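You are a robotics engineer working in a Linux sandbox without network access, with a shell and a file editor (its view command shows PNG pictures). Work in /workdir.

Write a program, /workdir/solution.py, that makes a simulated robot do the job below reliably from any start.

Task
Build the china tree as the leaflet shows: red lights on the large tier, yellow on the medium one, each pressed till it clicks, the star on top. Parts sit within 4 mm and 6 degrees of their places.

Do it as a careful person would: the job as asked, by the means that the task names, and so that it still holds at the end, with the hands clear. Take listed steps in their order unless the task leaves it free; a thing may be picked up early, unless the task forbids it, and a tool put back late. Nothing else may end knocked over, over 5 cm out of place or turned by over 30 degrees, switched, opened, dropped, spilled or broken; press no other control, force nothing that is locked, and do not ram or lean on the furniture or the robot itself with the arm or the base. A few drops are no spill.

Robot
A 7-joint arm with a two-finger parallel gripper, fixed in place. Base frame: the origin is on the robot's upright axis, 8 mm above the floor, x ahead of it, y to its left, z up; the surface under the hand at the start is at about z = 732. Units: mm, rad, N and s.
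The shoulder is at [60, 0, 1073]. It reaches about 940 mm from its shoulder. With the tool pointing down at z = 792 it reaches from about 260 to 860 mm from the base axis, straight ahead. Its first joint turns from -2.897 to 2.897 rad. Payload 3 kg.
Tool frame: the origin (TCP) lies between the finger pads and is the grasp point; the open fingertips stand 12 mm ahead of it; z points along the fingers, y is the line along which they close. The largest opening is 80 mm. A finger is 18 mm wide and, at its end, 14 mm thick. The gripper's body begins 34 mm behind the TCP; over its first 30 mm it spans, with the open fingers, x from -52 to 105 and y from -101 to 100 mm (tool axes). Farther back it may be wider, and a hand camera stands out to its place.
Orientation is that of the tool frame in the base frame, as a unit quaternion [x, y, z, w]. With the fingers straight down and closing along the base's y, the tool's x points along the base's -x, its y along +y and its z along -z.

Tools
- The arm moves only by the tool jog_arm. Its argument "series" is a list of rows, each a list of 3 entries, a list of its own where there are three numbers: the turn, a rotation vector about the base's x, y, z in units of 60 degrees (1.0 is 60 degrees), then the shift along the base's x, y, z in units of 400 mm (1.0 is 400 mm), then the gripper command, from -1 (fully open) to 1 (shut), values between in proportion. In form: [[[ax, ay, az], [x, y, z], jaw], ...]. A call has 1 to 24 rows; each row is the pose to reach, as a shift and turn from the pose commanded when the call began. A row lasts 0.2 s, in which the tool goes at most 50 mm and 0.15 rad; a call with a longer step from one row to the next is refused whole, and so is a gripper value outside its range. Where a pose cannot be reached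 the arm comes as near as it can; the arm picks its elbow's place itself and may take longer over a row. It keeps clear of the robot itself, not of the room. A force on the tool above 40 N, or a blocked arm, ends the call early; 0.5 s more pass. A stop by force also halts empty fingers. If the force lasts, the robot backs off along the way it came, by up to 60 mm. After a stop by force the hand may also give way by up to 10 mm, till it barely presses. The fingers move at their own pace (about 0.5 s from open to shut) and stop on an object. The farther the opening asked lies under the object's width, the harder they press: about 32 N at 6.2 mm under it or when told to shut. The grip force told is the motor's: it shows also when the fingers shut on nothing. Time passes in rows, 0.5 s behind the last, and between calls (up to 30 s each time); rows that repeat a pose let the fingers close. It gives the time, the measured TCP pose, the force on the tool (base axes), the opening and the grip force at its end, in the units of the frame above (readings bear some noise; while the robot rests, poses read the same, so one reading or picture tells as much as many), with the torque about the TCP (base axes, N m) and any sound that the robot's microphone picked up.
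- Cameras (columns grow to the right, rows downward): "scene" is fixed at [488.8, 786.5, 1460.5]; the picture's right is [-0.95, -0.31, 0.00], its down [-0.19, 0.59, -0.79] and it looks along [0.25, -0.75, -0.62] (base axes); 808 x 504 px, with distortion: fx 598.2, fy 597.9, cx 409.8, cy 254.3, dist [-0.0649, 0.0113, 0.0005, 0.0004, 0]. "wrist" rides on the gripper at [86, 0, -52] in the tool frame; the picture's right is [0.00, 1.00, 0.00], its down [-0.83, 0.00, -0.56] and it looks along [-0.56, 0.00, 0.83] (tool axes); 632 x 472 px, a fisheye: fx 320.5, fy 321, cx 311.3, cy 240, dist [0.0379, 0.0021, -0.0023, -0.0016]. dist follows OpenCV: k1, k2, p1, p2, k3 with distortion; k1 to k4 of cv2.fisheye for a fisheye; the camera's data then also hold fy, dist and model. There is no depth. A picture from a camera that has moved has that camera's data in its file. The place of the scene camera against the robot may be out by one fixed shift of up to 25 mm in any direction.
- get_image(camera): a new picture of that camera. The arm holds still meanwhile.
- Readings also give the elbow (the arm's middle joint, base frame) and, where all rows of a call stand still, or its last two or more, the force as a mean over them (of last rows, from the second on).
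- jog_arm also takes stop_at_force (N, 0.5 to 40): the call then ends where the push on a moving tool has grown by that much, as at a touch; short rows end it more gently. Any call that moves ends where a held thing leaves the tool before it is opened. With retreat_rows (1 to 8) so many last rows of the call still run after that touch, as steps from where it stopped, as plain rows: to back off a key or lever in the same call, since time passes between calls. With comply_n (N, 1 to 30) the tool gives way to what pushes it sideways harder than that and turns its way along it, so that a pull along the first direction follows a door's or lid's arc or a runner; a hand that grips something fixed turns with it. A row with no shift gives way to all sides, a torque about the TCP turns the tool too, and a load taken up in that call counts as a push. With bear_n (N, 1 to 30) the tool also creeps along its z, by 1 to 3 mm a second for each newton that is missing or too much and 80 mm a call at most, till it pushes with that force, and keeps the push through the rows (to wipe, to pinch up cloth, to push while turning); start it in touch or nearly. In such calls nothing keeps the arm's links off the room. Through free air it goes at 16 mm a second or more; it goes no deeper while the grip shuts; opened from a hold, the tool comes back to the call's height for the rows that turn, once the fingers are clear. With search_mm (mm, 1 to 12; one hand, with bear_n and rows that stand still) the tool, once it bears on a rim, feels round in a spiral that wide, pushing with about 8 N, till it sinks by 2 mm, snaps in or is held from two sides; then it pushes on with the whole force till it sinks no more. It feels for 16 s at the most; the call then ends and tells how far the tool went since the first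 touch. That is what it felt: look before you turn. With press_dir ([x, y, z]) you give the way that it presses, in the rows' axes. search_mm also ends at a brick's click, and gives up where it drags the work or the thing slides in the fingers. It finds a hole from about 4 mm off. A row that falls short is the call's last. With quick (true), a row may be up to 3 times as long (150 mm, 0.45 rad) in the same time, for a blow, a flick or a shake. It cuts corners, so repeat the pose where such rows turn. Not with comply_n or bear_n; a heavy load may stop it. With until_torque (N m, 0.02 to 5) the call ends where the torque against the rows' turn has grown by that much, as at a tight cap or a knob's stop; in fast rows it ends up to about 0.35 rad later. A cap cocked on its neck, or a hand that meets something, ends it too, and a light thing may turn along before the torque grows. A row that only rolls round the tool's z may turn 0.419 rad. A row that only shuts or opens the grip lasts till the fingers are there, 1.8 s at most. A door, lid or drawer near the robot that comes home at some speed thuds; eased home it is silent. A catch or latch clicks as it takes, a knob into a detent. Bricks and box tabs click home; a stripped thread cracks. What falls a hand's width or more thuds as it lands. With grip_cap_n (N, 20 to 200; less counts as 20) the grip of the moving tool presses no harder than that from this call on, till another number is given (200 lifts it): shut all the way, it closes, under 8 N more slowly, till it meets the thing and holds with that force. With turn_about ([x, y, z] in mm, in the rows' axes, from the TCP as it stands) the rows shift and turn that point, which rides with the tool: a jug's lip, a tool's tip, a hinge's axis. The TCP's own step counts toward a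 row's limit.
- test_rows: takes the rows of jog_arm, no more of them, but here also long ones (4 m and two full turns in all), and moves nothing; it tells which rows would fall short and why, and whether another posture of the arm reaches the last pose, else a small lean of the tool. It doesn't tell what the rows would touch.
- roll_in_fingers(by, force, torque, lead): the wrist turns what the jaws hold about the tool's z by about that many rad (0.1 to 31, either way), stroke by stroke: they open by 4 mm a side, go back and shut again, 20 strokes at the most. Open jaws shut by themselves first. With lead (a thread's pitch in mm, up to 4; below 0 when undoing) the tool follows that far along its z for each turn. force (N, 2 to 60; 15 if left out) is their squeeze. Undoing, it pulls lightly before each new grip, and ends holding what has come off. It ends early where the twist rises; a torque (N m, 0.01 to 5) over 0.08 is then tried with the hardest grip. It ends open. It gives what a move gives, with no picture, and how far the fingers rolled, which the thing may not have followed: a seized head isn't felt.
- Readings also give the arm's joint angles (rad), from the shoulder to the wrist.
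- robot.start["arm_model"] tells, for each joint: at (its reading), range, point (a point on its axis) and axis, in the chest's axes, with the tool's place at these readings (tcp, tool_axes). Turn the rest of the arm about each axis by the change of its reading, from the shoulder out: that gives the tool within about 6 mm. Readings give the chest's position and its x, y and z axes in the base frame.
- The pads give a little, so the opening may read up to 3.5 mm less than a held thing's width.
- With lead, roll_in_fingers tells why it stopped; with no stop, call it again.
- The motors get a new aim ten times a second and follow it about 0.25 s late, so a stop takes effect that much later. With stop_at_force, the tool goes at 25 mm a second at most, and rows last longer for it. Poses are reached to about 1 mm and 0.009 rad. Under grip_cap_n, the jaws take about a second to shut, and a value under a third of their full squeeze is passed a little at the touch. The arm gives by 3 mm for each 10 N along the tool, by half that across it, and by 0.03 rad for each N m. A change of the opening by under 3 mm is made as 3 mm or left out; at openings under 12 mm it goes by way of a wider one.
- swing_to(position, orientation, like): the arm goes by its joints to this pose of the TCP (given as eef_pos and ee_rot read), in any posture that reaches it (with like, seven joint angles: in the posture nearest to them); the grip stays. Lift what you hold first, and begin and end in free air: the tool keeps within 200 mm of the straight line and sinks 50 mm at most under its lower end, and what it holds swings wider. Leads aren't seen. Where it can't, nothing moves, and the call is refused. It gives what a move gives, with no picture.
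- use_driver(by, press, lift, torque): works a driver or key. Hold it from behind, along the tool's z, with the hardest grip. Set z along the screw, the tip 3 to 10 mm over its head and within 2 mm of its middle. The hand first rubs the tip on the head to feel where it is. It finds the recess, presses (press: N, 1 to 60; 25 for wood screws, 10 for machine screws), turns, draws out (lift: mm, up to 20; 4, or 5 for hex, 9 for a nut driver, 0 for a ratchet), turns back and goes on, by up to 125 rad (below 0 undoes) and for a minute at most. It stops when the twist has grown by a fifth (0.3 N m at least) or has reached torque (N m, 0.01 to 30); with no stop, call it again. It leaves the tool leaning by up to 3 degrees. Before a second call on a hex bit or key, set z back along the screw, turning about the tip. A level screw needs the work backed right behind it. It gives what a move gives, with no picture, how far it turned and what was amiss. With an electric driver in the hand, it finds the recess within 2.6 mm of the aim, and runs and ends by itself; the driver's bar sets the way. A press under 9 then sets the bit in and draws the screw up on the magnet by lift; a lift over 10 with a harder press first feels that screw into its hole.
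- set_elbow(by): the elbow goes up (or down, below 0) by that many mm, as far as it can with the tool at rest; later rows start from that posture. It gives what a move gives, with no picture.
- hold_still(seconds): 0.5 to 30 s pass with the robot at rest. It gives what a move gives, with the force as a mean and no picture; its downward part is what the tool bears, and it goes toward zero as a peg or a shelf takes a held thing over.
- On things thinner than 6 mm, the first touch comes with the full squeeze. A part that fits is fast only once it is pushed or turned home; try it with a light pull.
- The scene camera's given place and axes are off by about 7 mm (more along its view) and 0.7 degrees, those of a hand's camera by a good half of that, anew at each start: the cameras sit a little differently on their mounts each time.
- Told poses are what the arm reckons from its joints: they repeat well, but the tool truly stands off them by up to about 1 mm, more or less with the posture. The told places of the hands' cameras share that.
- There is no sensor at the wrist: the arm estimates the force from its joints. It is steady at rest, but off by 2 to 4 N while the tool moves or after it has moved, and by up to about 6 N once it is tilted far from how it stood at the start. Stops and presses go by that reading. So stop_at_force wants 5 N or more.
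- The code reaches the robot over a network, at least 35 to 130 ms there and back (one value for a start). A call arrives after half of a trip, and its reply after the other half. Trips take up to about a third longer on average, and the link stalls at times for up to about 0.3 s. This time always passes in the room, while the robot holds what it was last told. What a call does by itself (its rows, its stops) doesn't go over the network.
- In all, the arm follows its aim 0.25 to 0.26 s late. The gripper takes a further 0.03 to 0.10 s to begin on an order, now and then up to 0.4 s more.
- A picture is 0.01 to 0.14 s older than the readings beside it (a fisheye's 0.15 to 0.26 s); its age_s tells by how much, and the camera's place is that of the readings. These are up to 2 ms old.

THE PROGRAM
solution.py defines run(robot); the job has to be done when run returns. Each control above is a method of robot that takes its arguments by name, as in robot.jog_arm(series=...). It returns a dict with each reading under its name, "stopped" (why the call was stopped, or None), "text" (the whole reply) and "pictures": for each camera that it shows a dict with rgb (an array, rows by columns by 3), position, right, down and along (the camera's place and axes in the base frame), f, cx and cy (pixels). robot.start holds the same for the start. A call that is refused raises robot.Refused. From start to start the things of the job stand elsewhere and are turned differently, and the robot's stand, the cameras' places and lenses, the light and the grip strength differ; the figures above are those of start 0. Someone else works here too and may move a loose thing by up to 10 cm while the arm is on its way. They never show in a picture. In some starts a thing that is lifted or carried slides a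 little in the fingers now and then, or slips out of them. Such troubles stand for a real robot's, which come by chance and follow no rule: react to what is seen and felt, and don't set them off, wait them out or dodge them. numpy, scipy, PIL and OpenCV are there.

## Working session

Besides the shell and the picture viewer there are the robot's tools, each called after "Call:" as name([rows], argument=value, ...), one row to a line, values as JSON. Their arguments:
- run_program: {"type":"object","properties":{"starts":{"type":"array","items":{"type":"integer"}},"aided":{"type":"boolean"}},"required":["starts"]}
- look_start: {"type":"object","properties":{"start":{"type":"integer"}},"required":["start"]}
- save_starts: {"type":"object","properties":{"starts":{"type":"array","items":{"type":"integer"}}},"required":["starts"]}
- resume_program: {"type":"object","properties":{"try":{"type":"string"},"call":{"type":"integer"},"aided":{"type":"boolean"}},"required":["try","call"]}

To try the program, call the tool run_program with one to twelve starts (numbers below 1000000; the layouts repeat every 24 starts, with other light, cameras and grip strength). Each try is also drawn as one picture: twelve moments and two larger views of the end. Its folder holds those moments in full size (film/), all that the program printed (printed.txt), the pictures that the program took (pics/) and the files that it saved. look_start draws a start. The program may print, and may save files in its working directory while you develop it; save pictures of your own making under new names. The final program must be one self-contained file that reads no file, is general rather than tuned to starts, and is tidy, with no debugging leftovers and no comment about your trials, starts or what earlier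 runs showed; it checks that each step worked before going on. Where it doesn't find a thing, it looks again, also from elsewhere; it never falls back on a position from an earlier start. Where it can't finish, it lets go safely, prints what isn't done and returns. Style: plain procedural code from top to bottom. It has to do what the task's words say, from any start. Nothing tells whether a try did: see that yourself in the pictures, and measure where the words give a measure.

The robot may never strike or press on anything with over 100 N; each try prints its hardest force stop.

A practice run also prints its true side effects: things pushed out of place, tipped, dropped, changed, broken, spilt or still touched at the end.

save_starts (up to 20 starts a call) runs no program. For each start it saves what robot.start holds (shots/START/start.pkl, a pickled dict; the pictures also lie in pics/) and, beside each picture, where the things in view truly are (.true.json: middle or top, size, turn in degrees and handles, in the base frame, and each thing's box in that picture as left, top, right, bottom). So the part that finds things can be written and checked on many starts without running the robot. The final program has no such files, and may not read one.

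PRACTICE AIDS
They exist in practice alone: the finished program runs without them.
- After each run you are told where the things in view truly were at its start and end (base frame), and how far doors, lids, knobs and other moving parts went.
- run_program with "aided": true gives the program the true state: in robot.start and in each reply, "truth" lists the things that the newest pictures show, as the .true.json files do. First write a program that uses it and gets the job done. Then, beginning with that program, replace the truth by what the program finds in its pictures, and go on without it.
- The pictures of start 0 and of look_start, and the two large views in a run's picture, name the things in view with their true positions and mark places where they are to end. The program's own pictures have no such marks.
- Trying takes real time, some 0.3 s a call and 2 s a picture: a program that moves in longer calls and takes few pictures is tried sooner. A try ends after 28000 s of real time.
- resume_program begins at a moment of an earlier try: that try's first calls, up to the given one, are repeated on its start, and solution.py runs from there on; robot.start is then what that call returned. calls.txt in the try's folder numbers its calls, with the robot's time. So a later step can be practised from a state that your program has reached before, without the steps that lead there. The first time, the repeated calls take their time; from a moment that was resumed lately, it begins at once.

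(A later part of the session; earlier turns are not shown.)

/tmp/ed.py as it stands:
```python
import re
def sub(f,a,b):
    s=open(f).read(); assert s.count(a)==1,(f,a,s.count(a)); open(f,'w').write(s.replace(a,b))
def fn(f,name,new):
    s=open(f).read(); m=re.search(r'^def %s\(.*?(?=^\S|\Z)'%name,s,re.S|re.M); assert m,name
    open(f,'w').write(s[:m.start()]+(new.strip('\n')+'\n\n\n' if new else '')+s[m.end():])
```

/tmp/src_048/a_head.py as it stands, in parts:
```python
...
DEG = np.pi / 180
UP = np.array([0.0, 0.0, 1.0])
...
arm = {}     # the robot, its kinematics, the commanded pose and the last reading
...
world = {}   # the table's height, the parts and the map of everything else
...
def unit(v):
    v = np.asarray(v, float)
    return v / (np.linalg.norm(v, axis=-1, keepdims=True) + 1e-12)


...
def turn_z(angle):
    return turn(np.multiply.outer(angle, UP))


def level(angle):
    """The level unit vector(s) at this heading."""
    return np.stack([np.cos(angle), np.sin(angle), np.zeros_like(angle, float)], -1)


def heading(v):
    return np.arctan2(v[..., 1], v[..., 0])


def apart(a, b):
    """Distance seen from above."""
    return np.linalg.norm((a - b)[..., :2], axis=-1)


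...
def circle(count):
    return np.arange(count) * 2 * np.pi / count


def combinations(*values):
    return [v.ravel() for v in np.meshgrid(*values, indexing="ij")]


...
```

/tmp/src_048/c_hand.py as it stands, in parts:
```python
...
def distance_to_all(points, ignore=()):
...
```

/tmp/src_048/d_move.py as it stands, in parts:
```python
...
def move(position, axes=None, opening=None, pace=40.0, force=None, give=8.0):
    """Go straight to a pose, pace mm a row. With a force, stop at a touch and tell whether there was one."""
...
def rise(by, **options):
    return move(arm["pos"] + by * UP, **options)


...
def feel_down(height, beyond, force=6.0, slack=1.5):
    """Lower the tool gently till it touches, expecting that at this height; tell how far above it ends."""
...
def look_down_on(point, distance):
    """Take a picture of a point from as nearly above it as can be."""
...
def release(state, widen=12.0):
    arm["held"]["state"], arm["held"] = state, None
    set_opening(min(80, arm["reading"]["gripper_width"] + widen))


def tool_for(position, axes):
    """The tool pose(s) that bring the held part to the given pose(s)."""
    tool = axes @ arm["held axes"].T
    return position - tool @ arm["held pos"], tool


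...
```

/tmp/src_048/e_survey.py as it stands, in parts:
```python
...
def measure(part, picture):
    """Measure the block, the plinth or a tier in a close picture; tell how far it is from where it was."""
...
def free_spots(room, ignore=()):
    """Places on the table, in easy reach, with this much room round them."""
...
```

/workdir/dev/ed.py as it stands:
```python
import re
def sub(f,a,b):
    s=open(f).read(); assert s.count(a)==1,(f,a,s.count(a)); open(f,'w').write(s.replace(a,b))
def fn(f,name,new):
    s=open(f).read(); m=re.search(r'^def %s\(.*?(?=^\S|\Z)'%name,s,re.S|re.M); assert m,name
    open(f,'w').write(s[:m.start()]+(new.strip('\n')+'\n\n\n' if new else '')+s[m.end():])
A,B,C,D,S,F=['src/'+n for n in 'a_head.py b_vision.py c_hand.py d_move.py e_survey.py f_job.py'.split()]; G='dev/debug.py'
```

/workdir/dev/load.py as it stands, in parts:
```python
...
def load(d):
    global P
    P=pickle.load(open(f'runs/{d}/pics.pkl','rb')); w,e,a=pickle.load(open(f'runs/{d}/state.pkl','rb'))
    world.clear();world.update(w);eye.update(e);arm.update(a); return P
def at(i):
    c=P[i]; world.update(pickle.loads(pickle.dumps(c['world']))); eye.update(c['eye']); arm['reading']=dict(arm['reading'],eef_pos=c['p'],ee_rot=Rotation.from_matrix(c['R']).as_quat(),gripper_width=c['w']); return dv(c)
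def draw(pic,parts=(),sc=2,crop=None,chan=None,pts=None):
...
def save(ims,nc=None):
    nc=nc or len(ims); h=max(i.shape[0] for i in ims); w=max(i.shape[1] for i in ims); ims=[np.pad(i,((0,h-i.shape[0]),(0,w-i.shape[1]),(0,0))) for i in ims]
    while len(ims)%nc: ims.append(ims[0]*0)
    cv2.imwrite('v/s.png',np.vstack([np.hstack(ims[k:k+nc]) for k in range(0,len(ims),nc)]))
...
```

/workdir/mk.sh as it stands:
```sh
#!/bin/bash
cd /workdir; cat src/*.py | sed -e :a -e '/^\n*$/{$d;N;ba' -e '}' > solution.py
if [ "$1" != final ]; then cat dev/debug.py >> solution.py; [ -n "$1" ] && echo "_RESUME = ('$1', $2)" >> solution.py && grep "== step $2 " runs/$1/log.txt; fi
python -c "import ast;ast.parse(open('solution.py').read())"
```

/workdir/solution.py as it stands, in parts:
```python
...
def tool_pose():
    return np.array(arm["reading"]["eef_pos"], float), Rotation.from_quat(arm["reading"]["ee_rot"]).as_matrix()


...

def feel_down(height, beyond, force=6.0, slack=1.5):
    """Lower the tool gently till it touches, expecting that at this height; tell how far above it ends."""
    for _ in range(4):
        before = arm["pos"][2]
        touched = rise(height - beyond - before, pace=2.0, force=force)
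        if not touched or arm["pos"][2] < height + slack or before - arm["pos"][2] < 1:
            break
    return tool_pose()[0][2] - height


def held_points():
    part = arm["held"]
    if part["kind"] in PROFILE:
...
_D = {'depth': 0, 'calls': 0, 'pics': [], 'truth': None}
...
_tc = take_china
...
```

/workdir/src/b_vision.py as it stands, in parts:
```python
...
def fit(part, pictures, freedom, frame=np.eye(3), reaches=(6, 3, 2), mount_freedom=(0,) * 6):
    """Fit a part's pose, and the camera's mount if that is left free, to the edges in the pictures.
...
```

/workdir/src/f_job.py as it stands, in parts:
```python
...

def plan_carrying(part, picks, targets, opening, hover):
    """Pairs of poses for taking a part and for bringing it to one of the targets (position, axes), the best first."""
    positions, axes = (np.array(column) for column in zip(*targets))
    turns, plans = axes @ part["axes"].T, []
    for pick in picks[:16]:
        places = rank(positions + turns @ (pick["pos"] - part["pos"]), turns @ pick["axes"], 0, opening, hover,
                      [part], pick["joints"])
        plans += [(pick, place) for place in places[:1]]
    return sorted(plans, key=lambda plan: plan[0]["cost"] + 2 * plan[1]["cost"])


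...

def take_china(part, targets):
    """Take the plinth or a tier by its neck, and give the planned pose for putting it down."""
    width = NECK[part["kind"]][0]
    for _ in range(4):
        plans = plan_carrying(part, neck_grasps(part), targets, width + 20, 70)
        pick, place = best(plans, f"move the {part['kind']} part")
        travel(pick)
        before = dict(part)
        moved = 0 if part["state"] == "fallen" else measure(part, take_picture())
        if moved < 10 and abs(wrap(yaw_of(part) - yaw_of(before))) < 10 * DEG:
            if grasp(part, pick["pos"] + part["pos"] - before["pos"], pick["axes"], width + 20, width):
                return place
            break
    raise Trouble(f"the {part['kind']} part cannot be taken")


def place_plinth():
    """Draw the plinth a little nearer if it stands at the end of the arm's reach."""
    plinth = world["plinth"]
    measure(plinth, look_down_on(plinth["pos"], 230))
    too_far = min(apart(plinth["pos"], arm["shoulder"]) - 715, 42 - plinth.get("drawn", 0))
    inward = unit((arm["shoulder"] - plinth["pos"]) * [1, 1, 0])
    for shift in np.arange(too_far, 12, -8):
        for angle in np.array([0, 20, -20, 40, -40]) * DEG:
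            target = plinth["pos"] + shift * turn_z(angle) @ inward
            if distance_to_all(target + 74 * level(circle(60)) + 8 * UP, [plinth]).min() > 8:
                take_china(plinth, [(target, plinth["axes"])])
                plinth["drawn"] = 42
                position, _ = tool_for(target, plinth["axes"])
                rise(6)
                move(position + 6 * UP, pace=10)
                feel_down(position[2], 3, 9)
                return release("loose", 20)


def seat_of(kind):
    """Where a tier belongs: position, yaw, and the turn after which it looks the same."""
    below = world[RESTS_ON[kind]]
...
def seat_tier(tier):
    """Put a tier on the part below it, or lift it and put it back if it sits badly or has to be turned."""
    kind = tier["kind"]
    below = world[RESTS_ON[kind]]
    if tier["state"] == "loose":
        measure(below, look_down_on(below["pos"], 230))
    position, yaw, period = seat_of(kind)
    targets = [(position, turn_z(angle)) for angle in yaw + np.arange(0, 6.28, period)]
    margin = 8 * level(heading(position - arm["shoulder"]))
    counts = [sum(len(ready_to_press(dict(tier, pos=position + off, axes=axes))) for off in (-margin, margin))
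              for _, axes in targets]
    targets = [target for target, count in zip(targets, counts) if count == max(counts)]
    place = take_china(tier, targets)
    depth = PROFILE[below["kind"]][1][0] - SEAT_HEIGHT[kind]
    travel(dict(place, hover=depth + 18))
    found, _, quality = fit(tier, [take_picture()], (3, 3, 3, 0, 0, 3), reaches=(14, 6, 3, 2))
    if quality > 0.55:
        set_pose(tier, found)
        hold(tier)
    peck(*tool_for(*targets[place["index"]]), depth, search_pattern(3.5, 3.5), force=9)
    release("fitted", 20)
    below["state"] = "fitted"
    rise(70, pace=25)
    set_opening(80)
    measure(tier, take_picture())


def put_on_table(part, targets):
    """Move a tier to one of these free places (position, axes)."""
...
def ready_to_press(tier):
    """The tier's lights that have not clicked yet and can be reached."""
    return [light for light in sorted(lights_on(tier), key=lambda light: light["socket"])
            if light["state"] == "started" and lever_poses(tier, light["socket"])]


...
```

```bash
cd /workdir && ./lg 055_start2 36 48; cat > /tmp/t2.py <<'E'
exec(open('/workdir/dev/load.py').read())
load('055_start2')
i=len(P)-1; pic=at(i); pl=world['plinth']
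print(fit(pl,[pic],(3,3,0,0,0,0))[::2])
save([draw(pic,[pl],sc=1),draw(pic,[pl],sc=1,chan='white')])
E
python /tmp/t2.py; sed -n 96,150p src/b_vision.py; grep -h "measure plinth" runs/05*/log.txt runs/04[4-9]*/log.txt | grep -o ' q[01]\.[0-9]*' | sort | uniq -c | head -12
```

```text
 36 measure block@[505.5 358.4 735.3]/-48.6/0.0 -> 7.08 q1.00 true[-2.5 -1.4 -1.3] y-48.0 t0
 36 find_loose_lights <6> -> [] 
 36 == step 2 the large tier with the red lights
 39 measure plinth@[243.5 487.4 734.6]/0.0/0.0 -> 4.05 q0.94 true[ 0.5 0.6 -0.1] y122.0 t0
 42 !! measure plinth@[243.5 487.4 734.6]/0.0/0.0 Trouble('the plinth part is not where it was')
 42 survey 
({'kind': 'plinth', 'pos': array([242.76, 487.  , 734.6 ]), 'axes': array([[1., 0., 0.],
       [0., 1., 0.],
       [0., 0., 1.]]), 'state': 'loose'}, np.float64(0.425))
    facing = (slope > (-0.3 if kind == "small" else -0.6)) & (slope < 1.3)
    return "dark", on_part(part, points)[None], facing[None]


def find_edges(picture, part, reach, mount):
    """Search across a part's predicted outlines for the true ones."""
    colour, curves, facing = outlines(part, camera_pose(picture, mount)[0])
    pixels = project(picture, curves, mount)
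    tangent = unit(np.roll(pixels, -1, 1) - np.roll(pixels, 1, 1))
    normal = tangent[..., ::-1] * [1, -1]
    normal *= np.sign(np.sum(normal * (pixels - pixels.mean(1, keepdims=True)), (1, 2), keepdims=True))
    steps = np.arange(-reach - 1, reach + 1.01, 0.2)
    lines = pixels[:, :, None] + normal[:, :, None] * steps[:, None]
    drop = -5 * ndimage.gaussian_filter1d(sample(picture[colour], lines), 4, order=1, mode="nearest")
    facing = facing & (sample(picture["clear"], lines).min(-1) > 0.99)
    return pixels + normal * steps[drop.argmax(-1)][..., None], normal, facing & (drop.max(-1) > 0.06), facing


def fit(part, pictures, freedom, frame=np.eye(3), reaches=(6, 3, 2), mount_freedom=(0,) * 6):
    """Fit a part's pose, and the camera's mount if that is left free, to the edges in the pictures.

    A freedom is the expected error along and about the frame's axes (mm, degrees). Returns the
    part at its new pose, the mount, and the share of its visible outline that lies on an edge."""
    scale = np.array([*freedom, *mount_freedom], float)
    free = np.flatnonzero(scale)

    def apply(x):
        change = np.zeros(12)
        change[free] = x * scale[free]
        moved = dict(part, pos=part["pos"] + frame @ change[:3], axes=turn(frame @ change[3:6] * DEG) @ part["axes"])
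        return moved, eye["mount"] + change[6:]

    def misfit(x, edges):
        moved, mount = apply(x)
        gaps = [0.3 * x]
        for picture, (pixels, normal, found, _) in zip(pictures, edges):
            curves = outlines(moved, camera_pose(picture, mount)[0])[1]
            gaps.append(np.sum((project(picture, curves, mount) - pixels) * normal, -1)[found])
        return np.concatenate(gaps)

    x = np.zeros(len(free))
    for reach in reaches:
        moved, mount = apply(x)
        edges = [find_edges(picture, moved, reach, mount) for picture in pictures]
        x = least_squares(misfit, x, loss="soft_l1" if reach > 3 else "cauchy", f_scale=0.6, args=(edges,),
                          max_nfev=25).x
    on_edge = np.sum(abs(misfit(x, edges)[len(x):]) < 1.0)
    return *apply(x), on_edge / sum(max(visible.sum(), 0.3 * visible.size) for *_, visible in edges)


# ---------------------------------------------------------------- finding the parts

def find_shape(kind, pictures, centre, reach):
    """Roughly find the plinth, a tier or the block, with its foot at the centre's height,
    by its colour, its size and the bare table round it."""
      1  q0.70
      1  q0.86
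      1  q0.88
      4  q0.93
      4  q0.94
      2  q0.95
      4  q0.96
      6  q0.97
      3  q0.98
     14  q0.99
     69  q1.00
```

View /workdir/v/s.png

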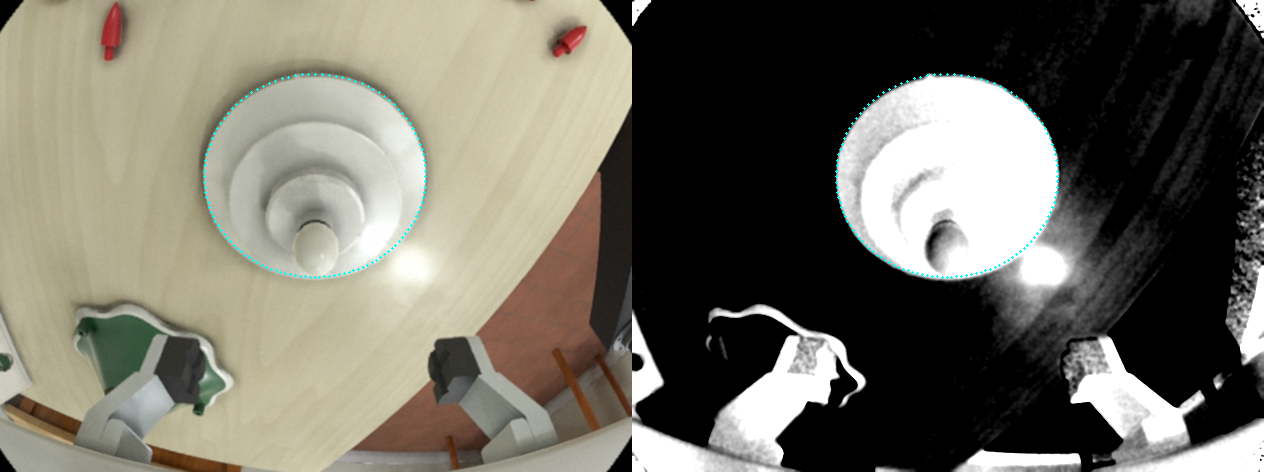

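```bash
cd /workdir && cat > /tmp/e.py <<'E'
exec(open('dev/ed.py').read())
sub(B,'''[len(x):]) < 1.0)''','''[len(x):]) < (1.7 if part["kind"] == "plinth" else 1.0))''')
fn(F,'place_plinth','''
def place_plinth():
    """Draw the plinth nearer if it stands at the end of the arm's reach; by 42 mm at most where that will do."""
    plinth = world["plinth"]
    measure(plinth, look_down_on(plinth["pos"], 230))
    distance = apart(plinth["pos"], arm["shoulder"])
    too_far = max(min(distance - 715, 42 - plinth.get("drawn", 0)), distance - 755)
    inward = unit((arm["shoulder"] - plinth["pos"]) * [1, 1, 0])
    for shift in np.arange(too_far, 12, -8):
        for angle in np.array([0, 20, -20, 40, -40]) * DEG:
            target = plinth["pos"] + shift * turn_z(angle) @ inward
            swept = np.linspace(plinth["pos"], target, 8)[1:, None] + 74 * level(circle(60)) + 8 * UP
            if distance_to_all(swept, [plinth]).min() > 8:
                take_china(plinth, [(target, plinth["axes"])])
                plinth["drawn"] = 42
                position, _ = tool_for(target, plinth["axes"])
                rise(6)
                move(position + 6 * UP, pace=10)
                feel_down(position[2], 3, 9)
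                return release("loose", 20)
''')
E
python /tmp/e.py; python /tmp/t2.py | tail -1
```

```text
       [0., 0., 1.]]), 'state': 'loose'}, np.float64(0.9083333333333333))
```

```bash
cd /workdir && cat > /tmp/e.py <<'E'
exec(open('dev/ed.py').read())
fn(F,'place_plinth','''
def room_for_tree(spot):
    return distance_to_all(spot + 40 * UP, [world["plinth"], world["large"], *world["lights"]]) > 108


def place_plinth():
    """Draw the plinth nearer if it stands at the end of the arm's reach, by 42 mm at most where that will do.
    It is carried to another place only if the tree cannot be built otherwise."""
    plinth = world["plinth"]
    measure(plinth, look_down_on(plinth["pos"], 230))
    distance, inward = apart(plinth["pos"], arm["shoulder"]), heading(arm["shoulder"] - plinth["pos"])
    too_far = max(min(distance - 715, 42 - plinth.get("drawn", 0)), distance - 755)
    for shift, angle in zip(*combinations(np.arange(too_far, 12, -8), [0, 20, -20, 40, -40])):
        target = plinth["pos"] + shift * level(inward + angle * DEG)
        swept = np.linspace(plinth["pos"], target, 5)[1:, None] + 74 * level(circle(60)) + 8 * UP
        if distance_to_all(swept, [plinth]).min() > 8 and room_for_tree(target):
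            take_china(plinth, [(target, plinth["axes"])])
            plinth["drawn"] = 42
            position, _ = tool_for(target, plinth["axes"])
            rise(6)
            move(position + 6 * UP, pace=10)
            feel_down(position[2], 3, 9)
            release("loose", 20)
            break
    if apart(plinth["pos"], arm["shoulder"]) > 795 or not room_for_tree(plinth["pos"]):
        spots = free_spots(115, [plinth])
        put_on_table(plinth, [(spot, plinth["axes"]) for spot in spots[np.argsort(apart(spots, plinth["pos"]))[:4]]])
''')
sub(F,'def plan_carrying(part, picks, targets, opening, hover):','def plan_carrying(part, picks, targets, opening, hover, costs=0):')
sub(F,'''turns @ pick["axes"], 0, opening, hover,''','''turns @ pick["axes"], costs, opening, hover,''')
sub(F,'def take_china(part, targets):','def take_china(part, targets, costs=0):')
sub(F,'targets, width + 20, 70)','targets, width + 20, 70, costs)')
sub(F,'''    counts = [sum(len(ready_to_press(dict(tier, pos=position + off, axes=axes))) for off in (-margin, margin))
              for _, axes in targets]
    targets = [target for target, count in zip(targets, counts) if count == max(counts)]
    place = take_china(tier, targets)
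''','''    in_reach = [sum(len(ready_to_press(dict(tier, pos=position + off, axes=axes))) for off in (-margin, margin))
                for _, axes in targets]
    place = take_china(tier, targets, -10 * np.array(in_reach))
''')
E
python /tmp/e.py; awk 'length>120' src/*.py; cat > /tmp/t3.py <<'E'
exec(open('/workdir/dev/load.py').read())
import zlib
r=[]
for f in sorted(glob.glob('runs/0[3-5]*/states.pkl')):
    s=pickle.load(open(f,'rb'))
    if 2 in s:
        w,e,a=pickle.loads(zlib.decompress(s[2])); world.clear(); world.update(w)
        if 'large' in world and 'plinth' in world: r.append((round(float(distance_to_all(world['plinth']['pos']+40*UP,[world['plinth'],world['large'],*world['lights']]))),f.split('/')[1]))
print(sorted(r)[:12],len(r))
E
python /tmp/t3.py
```

```text
[(112, '049_start56'), (113, '032_start8'), (113, '033_start8'), (113, '034_start8'), (116, '047_start32'), (117, '044_start36'), (119, '054_start58'), (123, '032_start12'), (123, '033_start12'), (123, '034_start12'), (124, '048_start34'), (125, '047_start30')] 80
```

```bash
cd /workdir && sed -i 's/\*world\["lights"\]\]) > 108/*world["lights"]]) > 104/' src/f_job.py && ./mk.sh && cat >> solution.py <<'E'
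_pp = place_plinth
def place_plinth():
    global room_for_tree
    d = apart(world['plinth']['pos'], arm['shoulder'])
    if d > 780 and abs(world['table'] - 732) > 1.2: return print('no draw')
    if d < 700 and not _D.get('once'):
        _D['once'] = 1; keep = room_for_tree; room_for_tree = lambda s: False
        try: return _pp()
        finally: room_for_tree = keep
    _pp()
E
```

```text
(no output)
```

Call:
run_program(starts=[73,80,65,66,67,68,69,70], aided=true)

```text
start 73: the program ran to its end; ended at 302 s after 208 calls; force stops 0; side effects: none; picture: runs/056_start73/film.png
truly, at the start (base frame, mm): china tree plinth middle [331.0, 741.0, 775.0], turned -33.0 degrees; large tree tier middle [106.0, 904.0, 770.0], turned -88.0 degrees; medium tree tier middle [518.0, 652.0, 768.0], turned -36.0 degrees; small tree tier middle [619.0, 394.0, 773.0], turned 84.0 degrees; tree star middle [456.0, 431.0, 772.0], turned -44.0 degrees; red tree light middle [174.0, 562.0, 738.0], turned -167.0 degrees; red tree light middle [262.0, 552.0, 738.0], turned 135.0 degrees; red tree light middle [280.0, 405.0, 738.0], turned 78.0 degrees; red tree light middle [328.0, 441.0, 738.0], turned 48.0 degrees; yellow tree light middle [209.0, 450.0, 738.0], turned -24.0 degrees; yellow tree light middle [185.0, 712.0, 738.0], turned 61.0 degrees; yellow tree light middle [592.0, 558.0, 738.0], turned -126.0 degrees; yellow tree light middle [458.0, 352.0, 738.0], turned 42.0 degrees; drilled teak block middle [397.0, 489.0, 741.0], turned -44.0 degrees
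truly, at the end (base frame, mm): china tree plinth middle [317.0, 702.0, 775.0], turned -33.0 degrees; large tree tier middle [534.0, 189.0, 770.0], turned 66.0 degrees; medium tree tier middle [518.0, 652.0, 768.0], turned -36.0 degrees; small tree tier middle [619.0, 394.0, 773.0], turned 84.0 degrees; tree star middle [456.0, 431.0, 772.0], turned -44.0 degrees; red tree light middle [451.0, 157.0, 770.0], turned -130.0 degrees; red tree light middle [501.0, 273.0, 770.0], turned 81.0 degrees; red tree light middle [617.0, 222.0, 770.0], turned -9.0 degrees; yellow tree light middle [209.0, 450.0, 738.0], turned -24.0 degrees; yellow tree light middle [261.0, 394.0, 737.0], turned 121.0 degrees; yellow tree light middle [592.0, 558.0, 738.0], turned -126.0 degrees; yellow tree light middle [458.0, 352.0, 738.0], turned 42.0 degrees; drilled teak block middle [397.0, 489.0, 741.0], turned -44.0 degrees; china tree leaflet middle [347.0, 1092.0, 864.0], turned -49.0 degrees
, line 1931, in attempt
    ok = _attempt2(name, *a); rng = np.random.default_rng(_LOOP)
  File "solution.py", line 1910, in attempt
    return _attempt(name, *a)
  File "solution.py", line 1786, in attempt
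    step(*arguments)
    ~~~~^^^^^^^^^^^^
  File "solution.py", line 1759, in add_tier
    seat_tier(tier)
    ~~~~~~~~~^^^^^^
  File "solution.py", line 1841, in g
    try: r = f(*a, **k)
             ~^^^^^^^^^
  File "solution.py", line 1276, in seat_tier
    place = take_china(tier, targets, -10 * np.array(in_reach))
TypeError: take_china() takes 2 positional arguments but 3 were given

start 80: the program ran to its end; ended at 263 s after 176 calls; force stops 0; side effects: none; picture: runs/056_start80/film.png
truly, at the start (base frame, mm): china tree plinth middle [482.0, 673.0, 783.0], turned 37.0 degrees; large tree tier middle [179.0, 794.0, 778.0], turned 143.0 degrees; medium tree tier middle [625.0, 558.0, 776.0], turned -38.0 degrees; small tree tier middle [777.0, 473.0, 781.0], turned 129.0 degrees; tree star middle [615.0, 374.0, 780.0], turned -38.0 degrees; red tree light middle [330.0, 632.0, 746.0], turned 106.0 degrees; red tree light middle [300.0, 471.0, 746.0], turned 174.0 degrees; red tree light middle [237.0, 557.0, 746.0], turned 25.0 degrees; red tree light middle [353.0, 548.0, 746.0], turned 144.0 degrees; yellow tree light middle [385.0, 491.0, 746.0], turned 19.0 degrees; yellow tree light middle [425.0, 242.0, 746.0], turned -61.0 degrees; yellow tree light middle [529.0, 317.0, 746.0], turned 137.0 degrees; yellow tree light middle [354.0, 400.0, 746.0], turned -100.0 degrees
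truly, at the end (base frame, mm): china tree plinth middle [482.0, 673.0, 783.0], turned 37.0 degrees; large tree tier middle [606.0, 101.0, 778.0], turned -34.0 degrees; medium tree tier middle [625.0, 558.0, 776.0], turned -38.0 degrees; small tree tier middle [777.0, 473.0, 781.0], turned 129.0 degrees; tree star middle [615.0, 374.0, 780.0], turned -38.0 degrees; red tree light middle [518.0, 85.0, 778.0], turned -140.0 degrees; red tree light middle [693.0, 118.0, 777.0], turned -34.0 degrees; red tree light middle [589.0, 189.0, 777.0], turned 62.0 degrees; yellow tree light middle [385.0, 491.0, 746.0], turned 19.0 degrees; yellow tree light middle [425.0, 242.0, 746.0], turned -61.0 degrees; yellow tree light middle [529.0, 317.0, 746.0], turned 137.0 degrees; yellow tree light middle [354.0, 400.0, 746.0], turned -100.0 degrees; drilled teak block middle [551.0, 424.0, 749.0], turned -38.0 degrees; china tree leaflet middle [412.0, 1023.0, 872.0], turned -38.0 degrees
no draw
, line 1931, in attempt
    ok = _attempt2(name, *a); rng = np.random.default_rng(_LOOP)
  File "solution.py", line 1910, in attempt
    return _attempt(name, *a)
  File "solution.py", line 1786, in attempt
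    step(*arguments)
    ~~~~^^^^^^^^^^^^
  File "solution.py", line 1759, in add_tier
    seat_tier(tier)
    ~~~~~~~~~^^^^^^
  File "solution.py", line 1841, in g
    try: r = f(*a, **k)
             ~^^^^^^^^^
  File "solution.py", line 1276, in seat_tier
    place = take_china(tier, targets, -10 * np.array(in_reach))
TypeError: take_china() takes 2 positional arguments but 3 were given

start 65: the program ran to its end; ended at 329 s after 224 calls; force stops 0; side effects: none; picture: runs/056_start65/film.png
truly, at the start (base frame, mm): china tree plinth middle [608.0, 326.0, 777.0], turned -95.0 degrees; large tree tier middle [573.0, 577.0, 772.0], turned -160.0 degrees; medium tree tier middle [783.0, 59.0, 770.0], turned 43.0 degrees; small tree tier middle [610.0, -168.0, 775.0], turned 1.0 degrees; tree star middle [601.0, -7.0, 774.0], turned -87.0 degrees; red tree light middle [813.0, -92.0, 739.0], turned 106.0 degrees; red tree light middle [491.0, 313.0, 739.0], turned 110.0 degrees; red tree light middle [406.0, 151.0, 739.0], turned -49.0 degrees; red tree light middle [518.0, 18.0, 739.0], turned 110.0 degrees; yellow tree light middle [410.0, 19.0, 739.0], turned 141.0 degrees; yellow tree light middle [775.0, 323.0, 739.0], turned 135.0 degrees; yellow tree light middle [389.0, 311.0, 739.0], turned 106.0 degrees; yellow tree light middle [469.0, 17.0, 739.0], turned -6.0 degrees; drilled teak block middle [597.0, 75.0, 743.0], turned -87.0 degrees
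truly, at the end (base frame, mm): china tree plinth middle [600.0, 342.0, 777.0], turned -96.0 degrees; large tree tier middle [324.0, 463.0, 772.0], turned -164.0 degrees; medium tree tier middle [783.0, 59.0, 770.0], turned 43.0 degrees; small tree tier middle [610.0, -168.0, 775.0], turned 1.0 degrees; red tree light middle [402.0, 420.0, 771.0], turned -73.0 degrees; red tree light middle [367.0, 541.0, 771.0], turned 15.0 degrees; red tree light middle [246.0, 506.0, 771.0], turned 113.0 degrees; red tree light middle [280.0, 385.0, 771.0], turned -134.0 degrees; yellow tree light middle [410.0, 19.0, 739.0], turned 141.0 degrees; yellow tree light middle [389.0, 311.0, 739.0], turned 106.0 degrees; yellow tree light middle [469.0, 17.0, 739.0], turned -6.0 degrees; drilled teak block middle [597.0, 75.0, 743.0], turned -87.0 degrees; china tree leaflet middle [815.0, 661.0, 866.0], turned -83.0 degrees
, line 1931, in attempt
    ok = _attempt2(name, *a); rng = np.random.default_rng(_LOOP)
  File "solution.py", line 1910, in attempt
    return _attempt(name, *a)
  File "solution.py", line 1786, in attempt
    step(*arguments)
    ~~~~^^^^^^^^^^^^
  File "solution.py", line 1759, in add_tier
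    seat_tier(tier)
    ~~~~~~~~~^^^^^^
  File "solution.py", line 1841, in g
    try: r = f(*a, **k)
             ~^^^^^^^^^
  File "solution.py", line 1276, in seat_tier
    place = take_china(tier, targets, -10 * np.array(in_reach))
TypeError: take_china() takes 2 positional arguments but 3 were given

start 66: the program ran to its end; ended at 384 s after 262 calls; force stops 2, the hardest at 40 N; side effects: none; picture: runs/056_start66/film.png
truly, at the start (base frame, mm): china tree plinth middle [437.0, 232.0, 790.0], turned 16.0 degrees; large tree tier middle [513.0, 529.0, 785.0], turned 77.0 degrees; medium tree tier middle [741.0, 61.0, 783.0], turned 148.0 degrees; small tree tier middle [673.0, -180.0, 788.0], turned -96.0 degrees; tree star middle [542.0, -110.0, 787.0], turned -86.0 degrees; red tree light middle [493.0, -124.0, 753.0], turned 76.0 degrees; red tree light middle [595.0, 174.0, 753.0], turned 122.0 degrees; red tree light middle [472.0, 20.0, 752.0], turned -109.0 degrees; red tree light middle [335.0, 81.0, 753.0], turned 45.0 degrees; yellow tree light middle [620.0, 324.0, 753.0], turned 145.0 degrees; yellow tree light middle [413.0, -12.0, 753.0], turned 158.0 degrees; yellow tree light middle [400.0, 100.0, 753.0], turned 82.0 degrees; yellow tree light middle [591.0, 4.0, 753.0], turned -113.0 degrees; drilled teak block middle [537.0, -28.0, 756.0], turned -86.0 degrees
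truly, at the end (base frame, mm): china tree plinth middle [427.0, 233.0, 790.0], turned 17.0 degrees; large tree tier middle [325.0, 455.0, 785.0], turned 105.0 degrees; medium tree tier middle [741.0, 61.0, 783.0], turned 148.0 degrees; small tree tier middle [673.0, -180.0, 788.0], turned -96.0 degrees; tree star middle [542.0, -110.0, 787.0], turned -86.0 degrees; red tree light middle [402.0, 411.0, 785.0], turned 15.0 degrees; red tree light middle [249.0, 501.0, 785.0], turned 111.0 degrees; red tree light middle [371.0, 533.0, 784.0], turned 37.0 degrees; red tree light middle [280.0, 378.0, 785.0], turned -136.0 degrees; yellow tree light middle [599.0, 430.0, 753.0], turned -119.0 degrees; yellow tree light middle [413.0, -12.0, 753.0], turned 158.0 degrees; yellow tree light middle [575.0, -312.0, 752.0], turned 120.0 degrees; yellow tree light middle [591.0, 4.0, 753.0], turned -113.0 degrees; drilled teak block middle [537.0, -28.0, 756.0], turned -86.0 degrees; china tree leaflet middle [853.0, 459.0, 879.0], turned -95.0 degrees
, line 1931, in attempt
    ok = _attempt2(name, *a); rng = np.random.default_rng(_LOOP)
  File "solution.py", line 1910, in attempt
    return _attempt(name, *a)
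  File "solution.py", line 1786, in attempt
    step(*arguments)
    ~~~~^^^^^^^^^^^^
  File "solution.py", line 1759, in add_tier
    seat_tier(tier)
    ~~~~~~~~~^^^^^^
  File "solution.py", line 1841, in g
    try: r = f(*a, **k)
             ~^^^^^^^^^
  File "solution.py", line 1276, in seat_tier
    place = take_china(tier, targets, -10 * np.array(in_reach))
TypeError: take_china() takes 2 positional arguments but 3 were given

start 67: the program ran to its end; ended at 381 s after 249 calls; force stops 0; side effects: none; picture: runs/056_start67/film.png
truly, at the start (base frame, mm): china tree plinth middle [724.0, 182.0, 784.0], turned -99.0 degrees; large tree tier middle [642.0, 442.0, 779.0], turned 28.0 degrees; medium tree tier middle [818.0, -18.0, 777.0], turned 68.0 degrees; small tree tier middle [817.0, -255.0, 782.0], turned -128.0 degrees; tree star middle [570.0, -183.0, 780.0], turned -86.0 degrees; red tree light middle [468.0, 287.0, 746.0], turned -102.0 degrees; red tree light middle [657.0, 19.0, 746.0], turned 28.0 degrees; red tree light middle [422.0, 121.0, 746.0], turned 78.0 degrees; red tree light middle [613.0, -245.0, 746.0], turned 136.0 degrees; yellow tree light middle [615.0, 74.0, 746.0], turned 93.0 degrees; yellow tree light middle [500.0, 84.0, 746.0], turned -17.0 degrees; yellow tree light middle [603.0, 166.0, 746.0], turned 45.0 degrees; yellow tree light middle [481.0, -143.0, 746.0], turned -39.0 degrees; drilled teak block middle [565.0, -101.0, 750.0], turned -86.0 degrees
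truly, at the end (base frame, mm): china tree plinth middle [725.0, 186.0, 784.0], turned -98.0 degrees; large tree tier middle [397.0, 434.0, 779.0], turned 8.0 degrees; medium tree tier middle [818.0, -18.0, 777.0], turned 68.0 degrees; small tree tier middle [817.0, -255.0, 782.0], turned -128.0 degrees; tree star middle [570.0, -183.0, 780.0], turned -86.0 degrees; red tree light middle [344.0, 363.0, 778.0], turned -97.0 degrees; red tree light middle [326.0, 488.0, 778.0], turned 95.0 degrees; red tree light middle [451.0, 505.0, 778.0], turned 6.0 degrees; red tree light middle [467.0, 381.0, 778.0], turned -82.0 degrees; yellow tree light middle [454.0, 136.0, 746.0], turned 0.0 degrees; yellow tree light middle [500.0, 84.0, 746.0], turned -17.0 degrees; yellow tree light middle [397.0, -142.0, 746.0], turned -120.0 degrees; yellow tree light middle [481.0, -143.0, 746.0], turned -39.0 degrees; china tree leaflet middle [930.0, 419.0, 873.0], turned -85.0 degrees; drilled teak block middle [565.0, -101.0, 750.0], turned -86.0 degrees
the large tier with the red lights: the large part slipped out of the fingers
, line 1931, in attempt
    ok = _attempt2(name, *a); rng = np.random.default_rng(_LOOP)
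  File "solution.py", line 1910, in attempt
    return _attempt(name, *a)
  File "solution.py", line 1786, in attempt
    step(*arguments)
    ~~~~^^^^^^^^^^^^
  File "solution.py", line 1759, in add_tier
    seat_tier(tier)
    ~~~~~~~~~^^^^^^
  File "solution.py", line 1841, in g
    try: r = f(*a, **k)
             ~^^^^^^^^^
  File "solution.py", line 1276, in seat_tier
    place = take_china(tier, targets, -10 * np.array(in_reach))
TypeError: take_china() takes 2 positional arguments but 3 were given

start 68: the program ran to its end; ended at 370 s after 254 calls; force stops 0; side effects: none; picture: runs/056_start68/film.png
truly, at the start (base frame, mm): china tree plinth middle [598.0, 168.0, 775.0], turned 94.0 degrees; large tree tier middle [654.0, 418.0, 770.0], turned -22.0 degrees; medium tree tier middle [748.0, -39.0, 768.0], turned -86.0 degrees; small tree tier middle [734.0, -307.0, 773.0], turned 108.0 degrees; tree star middle [609.0, -166.0, 772.0], turned -89.0 degrees; red tree light middle [810.0, 147.0, 737.0], turned -116.0 degrees; red tree light middle [508.0, 56.0, 737.0], turned -85.0 degrees; red tree light middle [491.0, 200.0, 737.0], turned 111.0 degrees; red tree light middle [520.0, -57.0, 737.0], turned -122.0 degrees; yellow tree light middle [511.0, -140.0, 737.0], turned 48.0 degrees; yellow tree light middle [738.0, 202.0, 737.0], turned 133.0 degrees; yellow tree light middle [692.0, -159.0, 737.0], turned 55.0 degrees; yellow tree light middle [760.0, 126.0, 737.0], turned -159.0 degrees; drilled teak block middle [607.0, -84.0, 741.0], turned -89.0 degrees
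truly, at the end (base frame, mm): china tree plinth middle [597.0, 175.0, 775.0], turned 97.0 degrees; large tree tier middle [420.0, 397.0, 770.0], turned 4.0 degrees; medium tree tier middle [748.0, -39.0, 768.0], turned -86.0 degrees; small tree tier middle [734.0, -307.0, 773.0], turned 108.0 degrees; red tree light middle [352.0, 455.0, 769.0], turned 125.0 degrees; red tree light middle [362.0, 330.0, 769.0], turned -146.0 degrees; red tree light middle [479.0, 464.0, 769.0], turned 4.0 degrees; red tree light middle [487.0, 339.0, 769.0], turned -85.0 degrees; yellow tree light middle [511.0, -140.0, 737.0], turned 48.0 degrees; yellow tree light middle [574.0, -352.0, 737.0], turned -30.0 degrees; yellow tree light middle [424.0, -71.0, 737.0], turned 60.0 degrees; drilled teak block middle [607.0, -84.0, 741.0], turned -89.0 degrees; china tree leaflet middle [921.0, 458.0, 864.0], turned -89.0 degrees
, line 1931, in attempt
    ok = _attempt2(name, *a); rng = np.random.default_rng(_LOOP)
  File "solution.py", line 1910, in attempt
    return _attempt(name, *a)
  File "solution.py", line 1786, in attempt
    step(*arguments)
    ~~~~^^^^^^^^^^^^
  File "solution.py", line 1759, in add_tier
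    seat_tier(tier)
    ~~~~~~~~~^^^^^^
  File "solution.py", line 1841, in g
    try: r = f(*a, **k)
             ~^^^^^^^^^
  File "solution.py", line 1276, in seat_tier
    place = take_china(tier, targets, -10 * np.array(in_reach))
TypeError: take_china() takes 2 positional arguments but 3 were given

start 69: the program ran to its end; ended at 332 s after 229 calls; force stops 0; side effects: none; picture: runs/056_start69/film.png
truly, at the start (base frame, mm): china tree plinth middle [363.0, 597.0, 774.0], turned -38.0 degrees; large tree tier middle [181.0, 786.0, 769.0], turned 21.0 degrees; medium tree tier middle [566.0, 544.0, 767.0], turned -39.0 degrees; small tree tier middle [775.0, 510.0, 772.0], turned 157.0 degrees; tree star middle [557.0, 333.0, 771.0], turned -44.0 degrees; red tree light middle [713.0, 278.0, 737.0], turned 111.0 degrees; red tree light middle [313.0, 320.0, 737.0], turned -162.0 degrees; red tree light middle [403.0, 719.0, 737.0], turned -75.0 degrees; red tree light middle [318.0, 461.0, 737.0], turned -30.0 degrees; yellow tree light middle [433.0, 220.0, 737.0], turned 116.0 degrees; yellow tree light middle [271.0, 414.0, 737.0], turned 16.0 degrees; yellow tree light middle [443.0, 308.0, 737.0], turned -160.0 degrees; yellow tree light middle [219.0, 520.0, 737.0], turned -168.0 degrees; drilled teak block middle [498.0, 390.0, 740.0], turned -44.0 degrees
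truly, at the end (base frame, mm): china tree plinth middle [358.0, 607.0, 774.0], turned -38.0 degrees; large tree tier middle [579.0, 105.0, 769.0], turned -32.0 degrees; medium tree tier middle [566.0, 544.0, 767.0], turned -39.0 degrees; small tree tier middle [775.0, 510.0, 772.0], turned 157.0 degrees; tree star middle [557.0, 333.0, 771.0], turned -44.0 degrees; red tree light middle [492.0, 85.0, 769.0], turned -147.0 degrees; red tree light middle [559.0, 192.0, 768.0], turned 64.0 degrees; red tree light middle [666.0, 124.0, 769.0], turned 20.0 degrees; yellow tree light middle [433.0, 220.0, 737.0], turned 116.0 degrees; yellow tree light middle [271.0, 414.0, 737.0], turned 16.0 degrees; yellow tree light middle [443.0, 308.0, 737.0], turned -160.0 degrees; yellow tree light middle [334.0, 310.0, 736.0], turned 60.0 degrees; drilled teak block middle [498.0, 390.0, 740.0], turned -44.0 degrees
, line 1931, in attempt
    ok = _attempt2(name, *a); rng = np.random.default_rng(_LOOP)
  File "solution.py", line 1910, in attempt
    return _attempt(name, *a)
  File "solution.py", line 1786, in attempt
    step(*arguments)
    ~~~~^^^^^^^^^^^^
  File "solution.py", line 1759, in add_tier
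    seat_tier(tier)
    ~~~~~~~~~^^^^^^
  File "solution.py", line 1841, in g
    try: r = f(*a, **k)
             ~^^^^^^^^^
  File "solution.py", line 1276, in seat_tier
    place = take_china(tier, targets, -10 * np.array(in_reach))
TypeError: take_china() takes 2 positional arguments but 3 were given

start 70: the program ran to its end; ended at 424 s after 295 calls; force stops 1, the hardest at 59 N; side effects: none; picture: runs/056_start70/film.png
truly, at the start (base frame, mm): china tree plinth middle [691.0, 163.0, 783.0], turned 179.0 degrees; large tree tier middle [652.0, 489.0, 778.0], turned 141.0 degrees; medium tree tier middle [720.0, -33.0, 776.0], turned -84.0 degrees; small tree tier middle [784.0, -242.0, 781.0], turned -161.0 degrees; tree star middle [537.0, -149.0, 780.0], turned -90.0 degrees; red tree light middle [544.0, -235.0, 746.0], turned 172.0 degrees; red tree light middle [570.0, 111.0, 746.0], turned 57.0 degrees; red tree light middle [839.0, 185.0, 746.0], turned -94.0 degrees; red tree light middle [338.0, 56.0, 746.0], turned -121.0 degrees; yellow tree light middle [771.0, 287.0, 746.0], turned 22.0 degrees; yellow tree light middle [487.0, 138.0, 746.0], turned 128.0 degrees; yellow tree light middle [871.0, 109.0, 746.0], turned -81.0 degrees; yellow tree light middle [580.0, 240.0, 746.0], turned 76.0 degrees
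truly, at the end (base frame, mm): china tree plinth middle [684.0, 163.0, 783.0], turned 172.0 degrees; large tree tier middle [407.0, 361.0, 778.0], turned -178.0 degrees; medium tree tier middle [720.0, -33.0, 776.0], turned -84.0 degrees; small tree tier middle [784.0, -242.0, 781.0], turned -161.0 degrees; tree star middle [537.0, -149.0, 780.0], turned -90.0 degrees; red tree light middle [341.0, 424.0, 778.0], turned 62.0 degrees; red tree light middle [468.0, 427.0, 778.0], turned 2.0 degrees; red tree light middle [473.0, 300.0, 778.0], turned 3.0 degrees; red tree light middle [346.0, 295.0, 778.0], turned -58.0 degrees; yellow tree light middle [487.0, 138.0, 746.0], turned 128.0 degrees; yellow tree light middle [404.0, 139.0, 745.0], turned 180.0 degrees; drilled teak block middle [538.0, -67.0, 749.0], turned -90.0 degrees; china tree leaflet middle [956.0, 524.0, 872.0], turned -104.0 degrees
, line 1931, in attempt
    ok = _attempt2(name, *a); rng = np.random.default_rng(_LOOP)
  File "solution.py", line 1910, in attempt
    return _attempt(name, *a)
  File "solution.py", line 1786, in attempt
    step(*arguments)
    ~~~~^^^^^^^^^^^^
  File "solution.py", line 1759, in add_tier
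    seat_tier(tier)
    ~~~~~~~~~^^^^^^
  File "solution.py", line 1841, in g
    try: r = f(*a, **k)
             ~^^^^^^^^^
  File "solution.py", line 1276, in seat_tier
    place = take_china(tier, targets, -10 * np.array(in_reach))
TypeError: take_china() takes 2 positional arguments but 3 were given
```

```bash
cd /workdir && grep -n -A4 "def take_china" dev/debug.py; grep -n -B6 -A4 "stopped in" runs/056_start70/log.txt | sed 's/  */ /g' | cut -c1-200; grep -n "stopped\|59" runs/056_start70/calls.txt | grep -i force | cut -c1-200 | grep -v asked
```

```text
129:def take_china(part, targets):
130-    r = _tc(part, targets)
131-    if _SLIPS and _SLIPS[0][0] == part['kind']:
132-        _, ref, off, tilt = _SLIPS.pop(0); _log('FORCED', ref, off, tilt)
133-        out = heading(world[ref]['pos'] - arm['shoulder'])
16- 18 calibrate 
17- 19 travel pose[512.1 -15.2 887.6] q[ 0. 0. -0. 2.6 -0.9 0.4 -1.3] c0.9 -> None 
18- 21 pic 6
19- 21 measure block@[541.8 -67.9 735.1]/-90.0/0.0 -> 0.69 q1.00 true[-3.8 0.9 3.9] y-90.0 t0
20- 21 set_table 735.09 -> None 
21- 22 travel pose[ 408.2 -112.4 747.4] q[-0.3 0.1 0. 2.8 0. 0.2 -3.1] c2.2 -> None 
22: 24 * None stopped in row 13: the force o [408.8, -112.3, 751.2] [-0.1, 0.6, 1.6] 13.8
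23- 25 feel_down 712.39 0 -> 38.91 
24- 25 set_table 739.00 -> None 
25- 28 travel pose[541.8 -41.4 849. ] q[-0.1 0.2 0. 2.5 0. 0.5 -2.8] c0.3 -> None 
26- 30 pic 7
```

```bash
cd /workdir && cat > /tmp/e.py <<'E'
exec(open('dev/ed.py').read())
sub(G,'''def take_china(part, targets):
    r = _tc(part, targets)''','''def take_china(part, *a):
    r = _tc(part, *a)''')
fn(D,'feel_down','''
def feel_down(height, beyond, force=6.0, slack=1.5):
    """Lower the tool gently till it touches, expecting that at this height; tell how far above it ends."""
    touches = 0
    while touches < 4 and arm["pos"][2] > height - beyond + 0.01:
        before = arm["pos"][2]
        if rise(max(height - beyond - before, -48), pace=2.0, force=force):
            touches += 1
            if arm["pos"][2] < height + slack or before - arm["pos"][2] < 1:
                break
    return tool_pose()[0][2] - height
''')
E
python /tmp/e.py; tail -11 solution.py > /tmp/hook.py; head -2 /tmp/hook.py; ./mk.sh; sed -n '/^_pp/,$p' /tmp/hook.py >> solution.py; tail -12 solution.py
```

```text
    return _rel(state, *a)
_pp = place_plinth
        move(c + R @ (arm['pos'] - c), R @ arm['axes'], pace=1); _log('FORCED lean', ang)
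    return _rel(state, *a)
_pp = place_plinth
def place_plinth():
    global room_for_tree
    d = apart(world['plinth']['pos'], arm['shoulder'])
    if d > 780 and abs(world['table'] - 732) > 1.2: return print('no draw')
    if d < 700 and not _D.get('once'):
        _D['once'] = 1; keep = room_for_tree; room_for_tree = lambda s: False
        try: return _pp()
        finally: room_for_tree = keep
    _pp()
```

Call:
run_program(starts=[73,80,70], aided=true)

```text
start 73: the program ran to its end; ended at 854 s after 580 calls; force stops 1, the hardest at 40 N; side effects: none; picture: runs/057_start73/film.png
truly, at the start (base frame, mm): china tree plinth middle [331.0, 741.0, 775.0], turned -33.0 degrees; large tree tier middle [106.0, 904.0, 770.0], turned -88.0 degrees; medium tree tier middle [518.0, 652.0, 768.0], turned -36.0 degrees; small tree tier middle [619.0, 394.0, 773.0], turned 84.0 degrees; tree star middle [456.0, 431.0, 772.0], turned -44.0 degrees; red tree light middle [174.0, 562.0, 738.0], turned -167.0 degrees; red tree light middle [262.0, 552.0, 738.0], turned 135.0 degrees; red tree light middle [280.0, 405.0, 738.0], turned 78.0 degrees; red tree light middle [328.0, 441.0, 738.0], turned 48.0 degrees; yellow tree light middle [209.0, 450.0, 738.0], turned -24.0 degrees; yellow tree light middle [185.0, 712.0, 738.0], turned 61.0 degrees; yellow tree light middle [592.0, 558.0, 738.0], turned -126.0 degrees; yellow tree light middle [458.0, 352.0, 738.0], turned 42.0 degrees; drilled teak block middle [397.0, 489.0, 741.0], turned -44.0 degrees
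truly, at the end (base frame, mm): china tree plinth middle [317.0, 702.0, 775.0], turned -33.0 degrees; large tree tier middle [317.0, 703.0, 804.0], turned -110.0 degrees; medium tree tier middle [318.0, 704.0, 860.0], turned -20.0 degrees; small tree tier middle [318.0, 705.0, 919.0], turned 115.0 degrees; tree star middle [319.0, 705.0, 982.0], turned -20.0 degrees; red tree light middle [398.0, 740.0, 798.0], turned 55.0 degrees; red tree light middle [354.0, 622.0, 799.0], turned -95.0 degrees; red tree light middle [236.0, 666.0, 799.0], turned 175.0 degrees; red tree light middle [280.0, 784.0, 798.0], turned 161.0 degrees; yellow tree light middle [296.0, 645.0, 857.0], turned -81.0 degrees; yellow tree light middle [259.0, 726.0, 857.0], turned 173.0 degrees; yellow tree light middle [339.0, 762.0, 857.0], turned 115.0 degrees; yellow tree light middle [376.0, 682.0, 857.0], turned 26.0 degrees
The tree is built.

start 80: the program ran to its end; ended at 1137 s after 716 calls; force stops 0; side effects: none; picture: runs/057_start80/film.png
truly, at the start (base frame, mm): china tree plinth middle [482.0, 673.0, 783.0], turned 37.0 degrees; large tree tier middle [179.0, 794.0, 778.0], turned 143.0 degrees; medium tree tier middle [625.0, 558.0, 776.0], turned -38.0 degrees; small tree tier middle [777.0, 473.0, 781.0], turned 129.0 degrees; tree star middle [615.0, 374.0, 780.0], turned -38.0 degrees; red tree light middle [330.0, 632.0, 746.0], turned 106.0 degrees; red tree light middle [300.0, 471.0, 746.0], turned 174.0 degrees; red tree light middle [237.0, 557.0, 746.0], turned 25.0 degrees; red tree light middle [353.0, 548.0, 746.0], turned 144.0 degrees; yellow tree light middle [385.0, 491.0, 746.0], turned 19.0 degrees; yellow tree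 light middle [425.0, 242.0, 746.0], turned -61.0 degrees; yellow tree light middle [529.0, 317.0, 746.0], turned 137.0 degrees; yellow tree light middle [354.0, 400.0, 746.0], turned -100.0 degrees
truly, at the end (base frame, mm): china tree plinth middle [481.0, 669.0, 783.0], turned 37.0 degrees; large tree tier middle [481.0, 670.0, 812.0], turned 148.0 degrees; medium tree tier middle [482.0, 670.0, 868.0], turned 58.0 degrees; small tree tier middle [482.0, 672.0, 927.0], turned 149.0 degrees; tree star middle [482.0, 672.0, 990.0], turned 58.0 degrees; red tree light middle [461.0, 757.0, 806.0], turned 150.0 degrees; red tree light middle [568.0, 690.0, 806.0], turned 43.0 degrees; red tree light middle [501.0, 583.0, 806.0], turned -114.0 degrees; red tree light middle [394.0, 650.0, 806.0], turned 147.0 degrees; yellow tree light middle [535.0, 638.0, 865.0], turned -47.0 degrees; yellow tree light middle [449.0, 618.0, 864.0], turned -160.0 degrees; yellow tree light middle [515.0, 723.0, 864.0], turned 103.0 degrees; yellow tree light middle [429.0, 703.0, 864.0], turned 102.0 degrees; drilled teak block middle [551.0, 424.0, 749.0], turned -38.0 degrees
no draw
the large tier with the red lights: the large part does not go into its seat
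The tree is built.

start 70: the program ran to its end; ended at 877 s after 607 calls; force stops 2, the hardest at 40 N; side effects: none; picture: runs/057_start70/film.png
truly, at the start (base frame, mm): china tree plinth middle [691.0, 163.0, 783.0], turned 179.0 degrees; large tree tier middle [652.0, 489.0, 778.0], turned 141.0 degrees; medium tree tier middle [720.0, -33.0, 776.0], turned -84.0 degrees; small tree tier middle [784.0, -242.0, 781.0], turned -161.0 degrees; tree star middle [537.0, -149.0, 780.0], turned -90.0 degrees; red tree light middle [544.0, -235.0, 746.0], turned 172.0 degrees; red tree light middle [570.0, 111.0, 746.0], turned 57.0 degrees; red tree light middle [839.0, 185.0, 746.0], turned -94.0 degrees; red tree light middle [338.0, 56.0, 746.0], turned -121.0 degrees; yellow tree light middle [771.0, 287.0, 746.0], turned 22.0 degrees; yellow tree light middle [487.0, 138.0, 746.0], turned 128.0 degrees; yellow tree light middle [871.0, 109.0, 746.0], turned -81.0 degrees; yellow tree light middle [580.0, 240.0, 746.0], turned 76.0 degrees
truly, at the end (base frame, mm): china tree plinth middle [684.0, 163.0, 783.0], turned 173.0 degrees; large tree tier middle [684.0, 164.0, 812.0], turned -166.0 degrees; medium tree tier middle [685.0, 164.0, 868.0], turned -76.0 degrees; small tree tier middle [686.0, 164.0, 927.0], turned -121.0 degrees; tree star middle [686.0, 164.0, 990.0], turned -76.0 degrees; red tree light middle [608.0, 209.0, 806.0], turned 74.0 degrees; red tree light middle [639.0, 87.0, 806.0], turned -139.0 degrees; red tree light middle [761.0, 118.0, 806.0], turned 16.0 degrees; red tree light middle [730.0, 240.0, 807.0], turned 14.0 degrees; yellow tree light middle [670.0, 224.0, 864.0], turned 114.0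 degrees; yellow tree light middle [625.0, 149.0, 864.0], turned -134.0 degrees; yellow tree light middle [700.0, 104.0, 865.0], turned -136.0 degrees; yellow tree light middle [746.0, 179.0, 865.0], turned -29.0 degrees
The tree is built.
```

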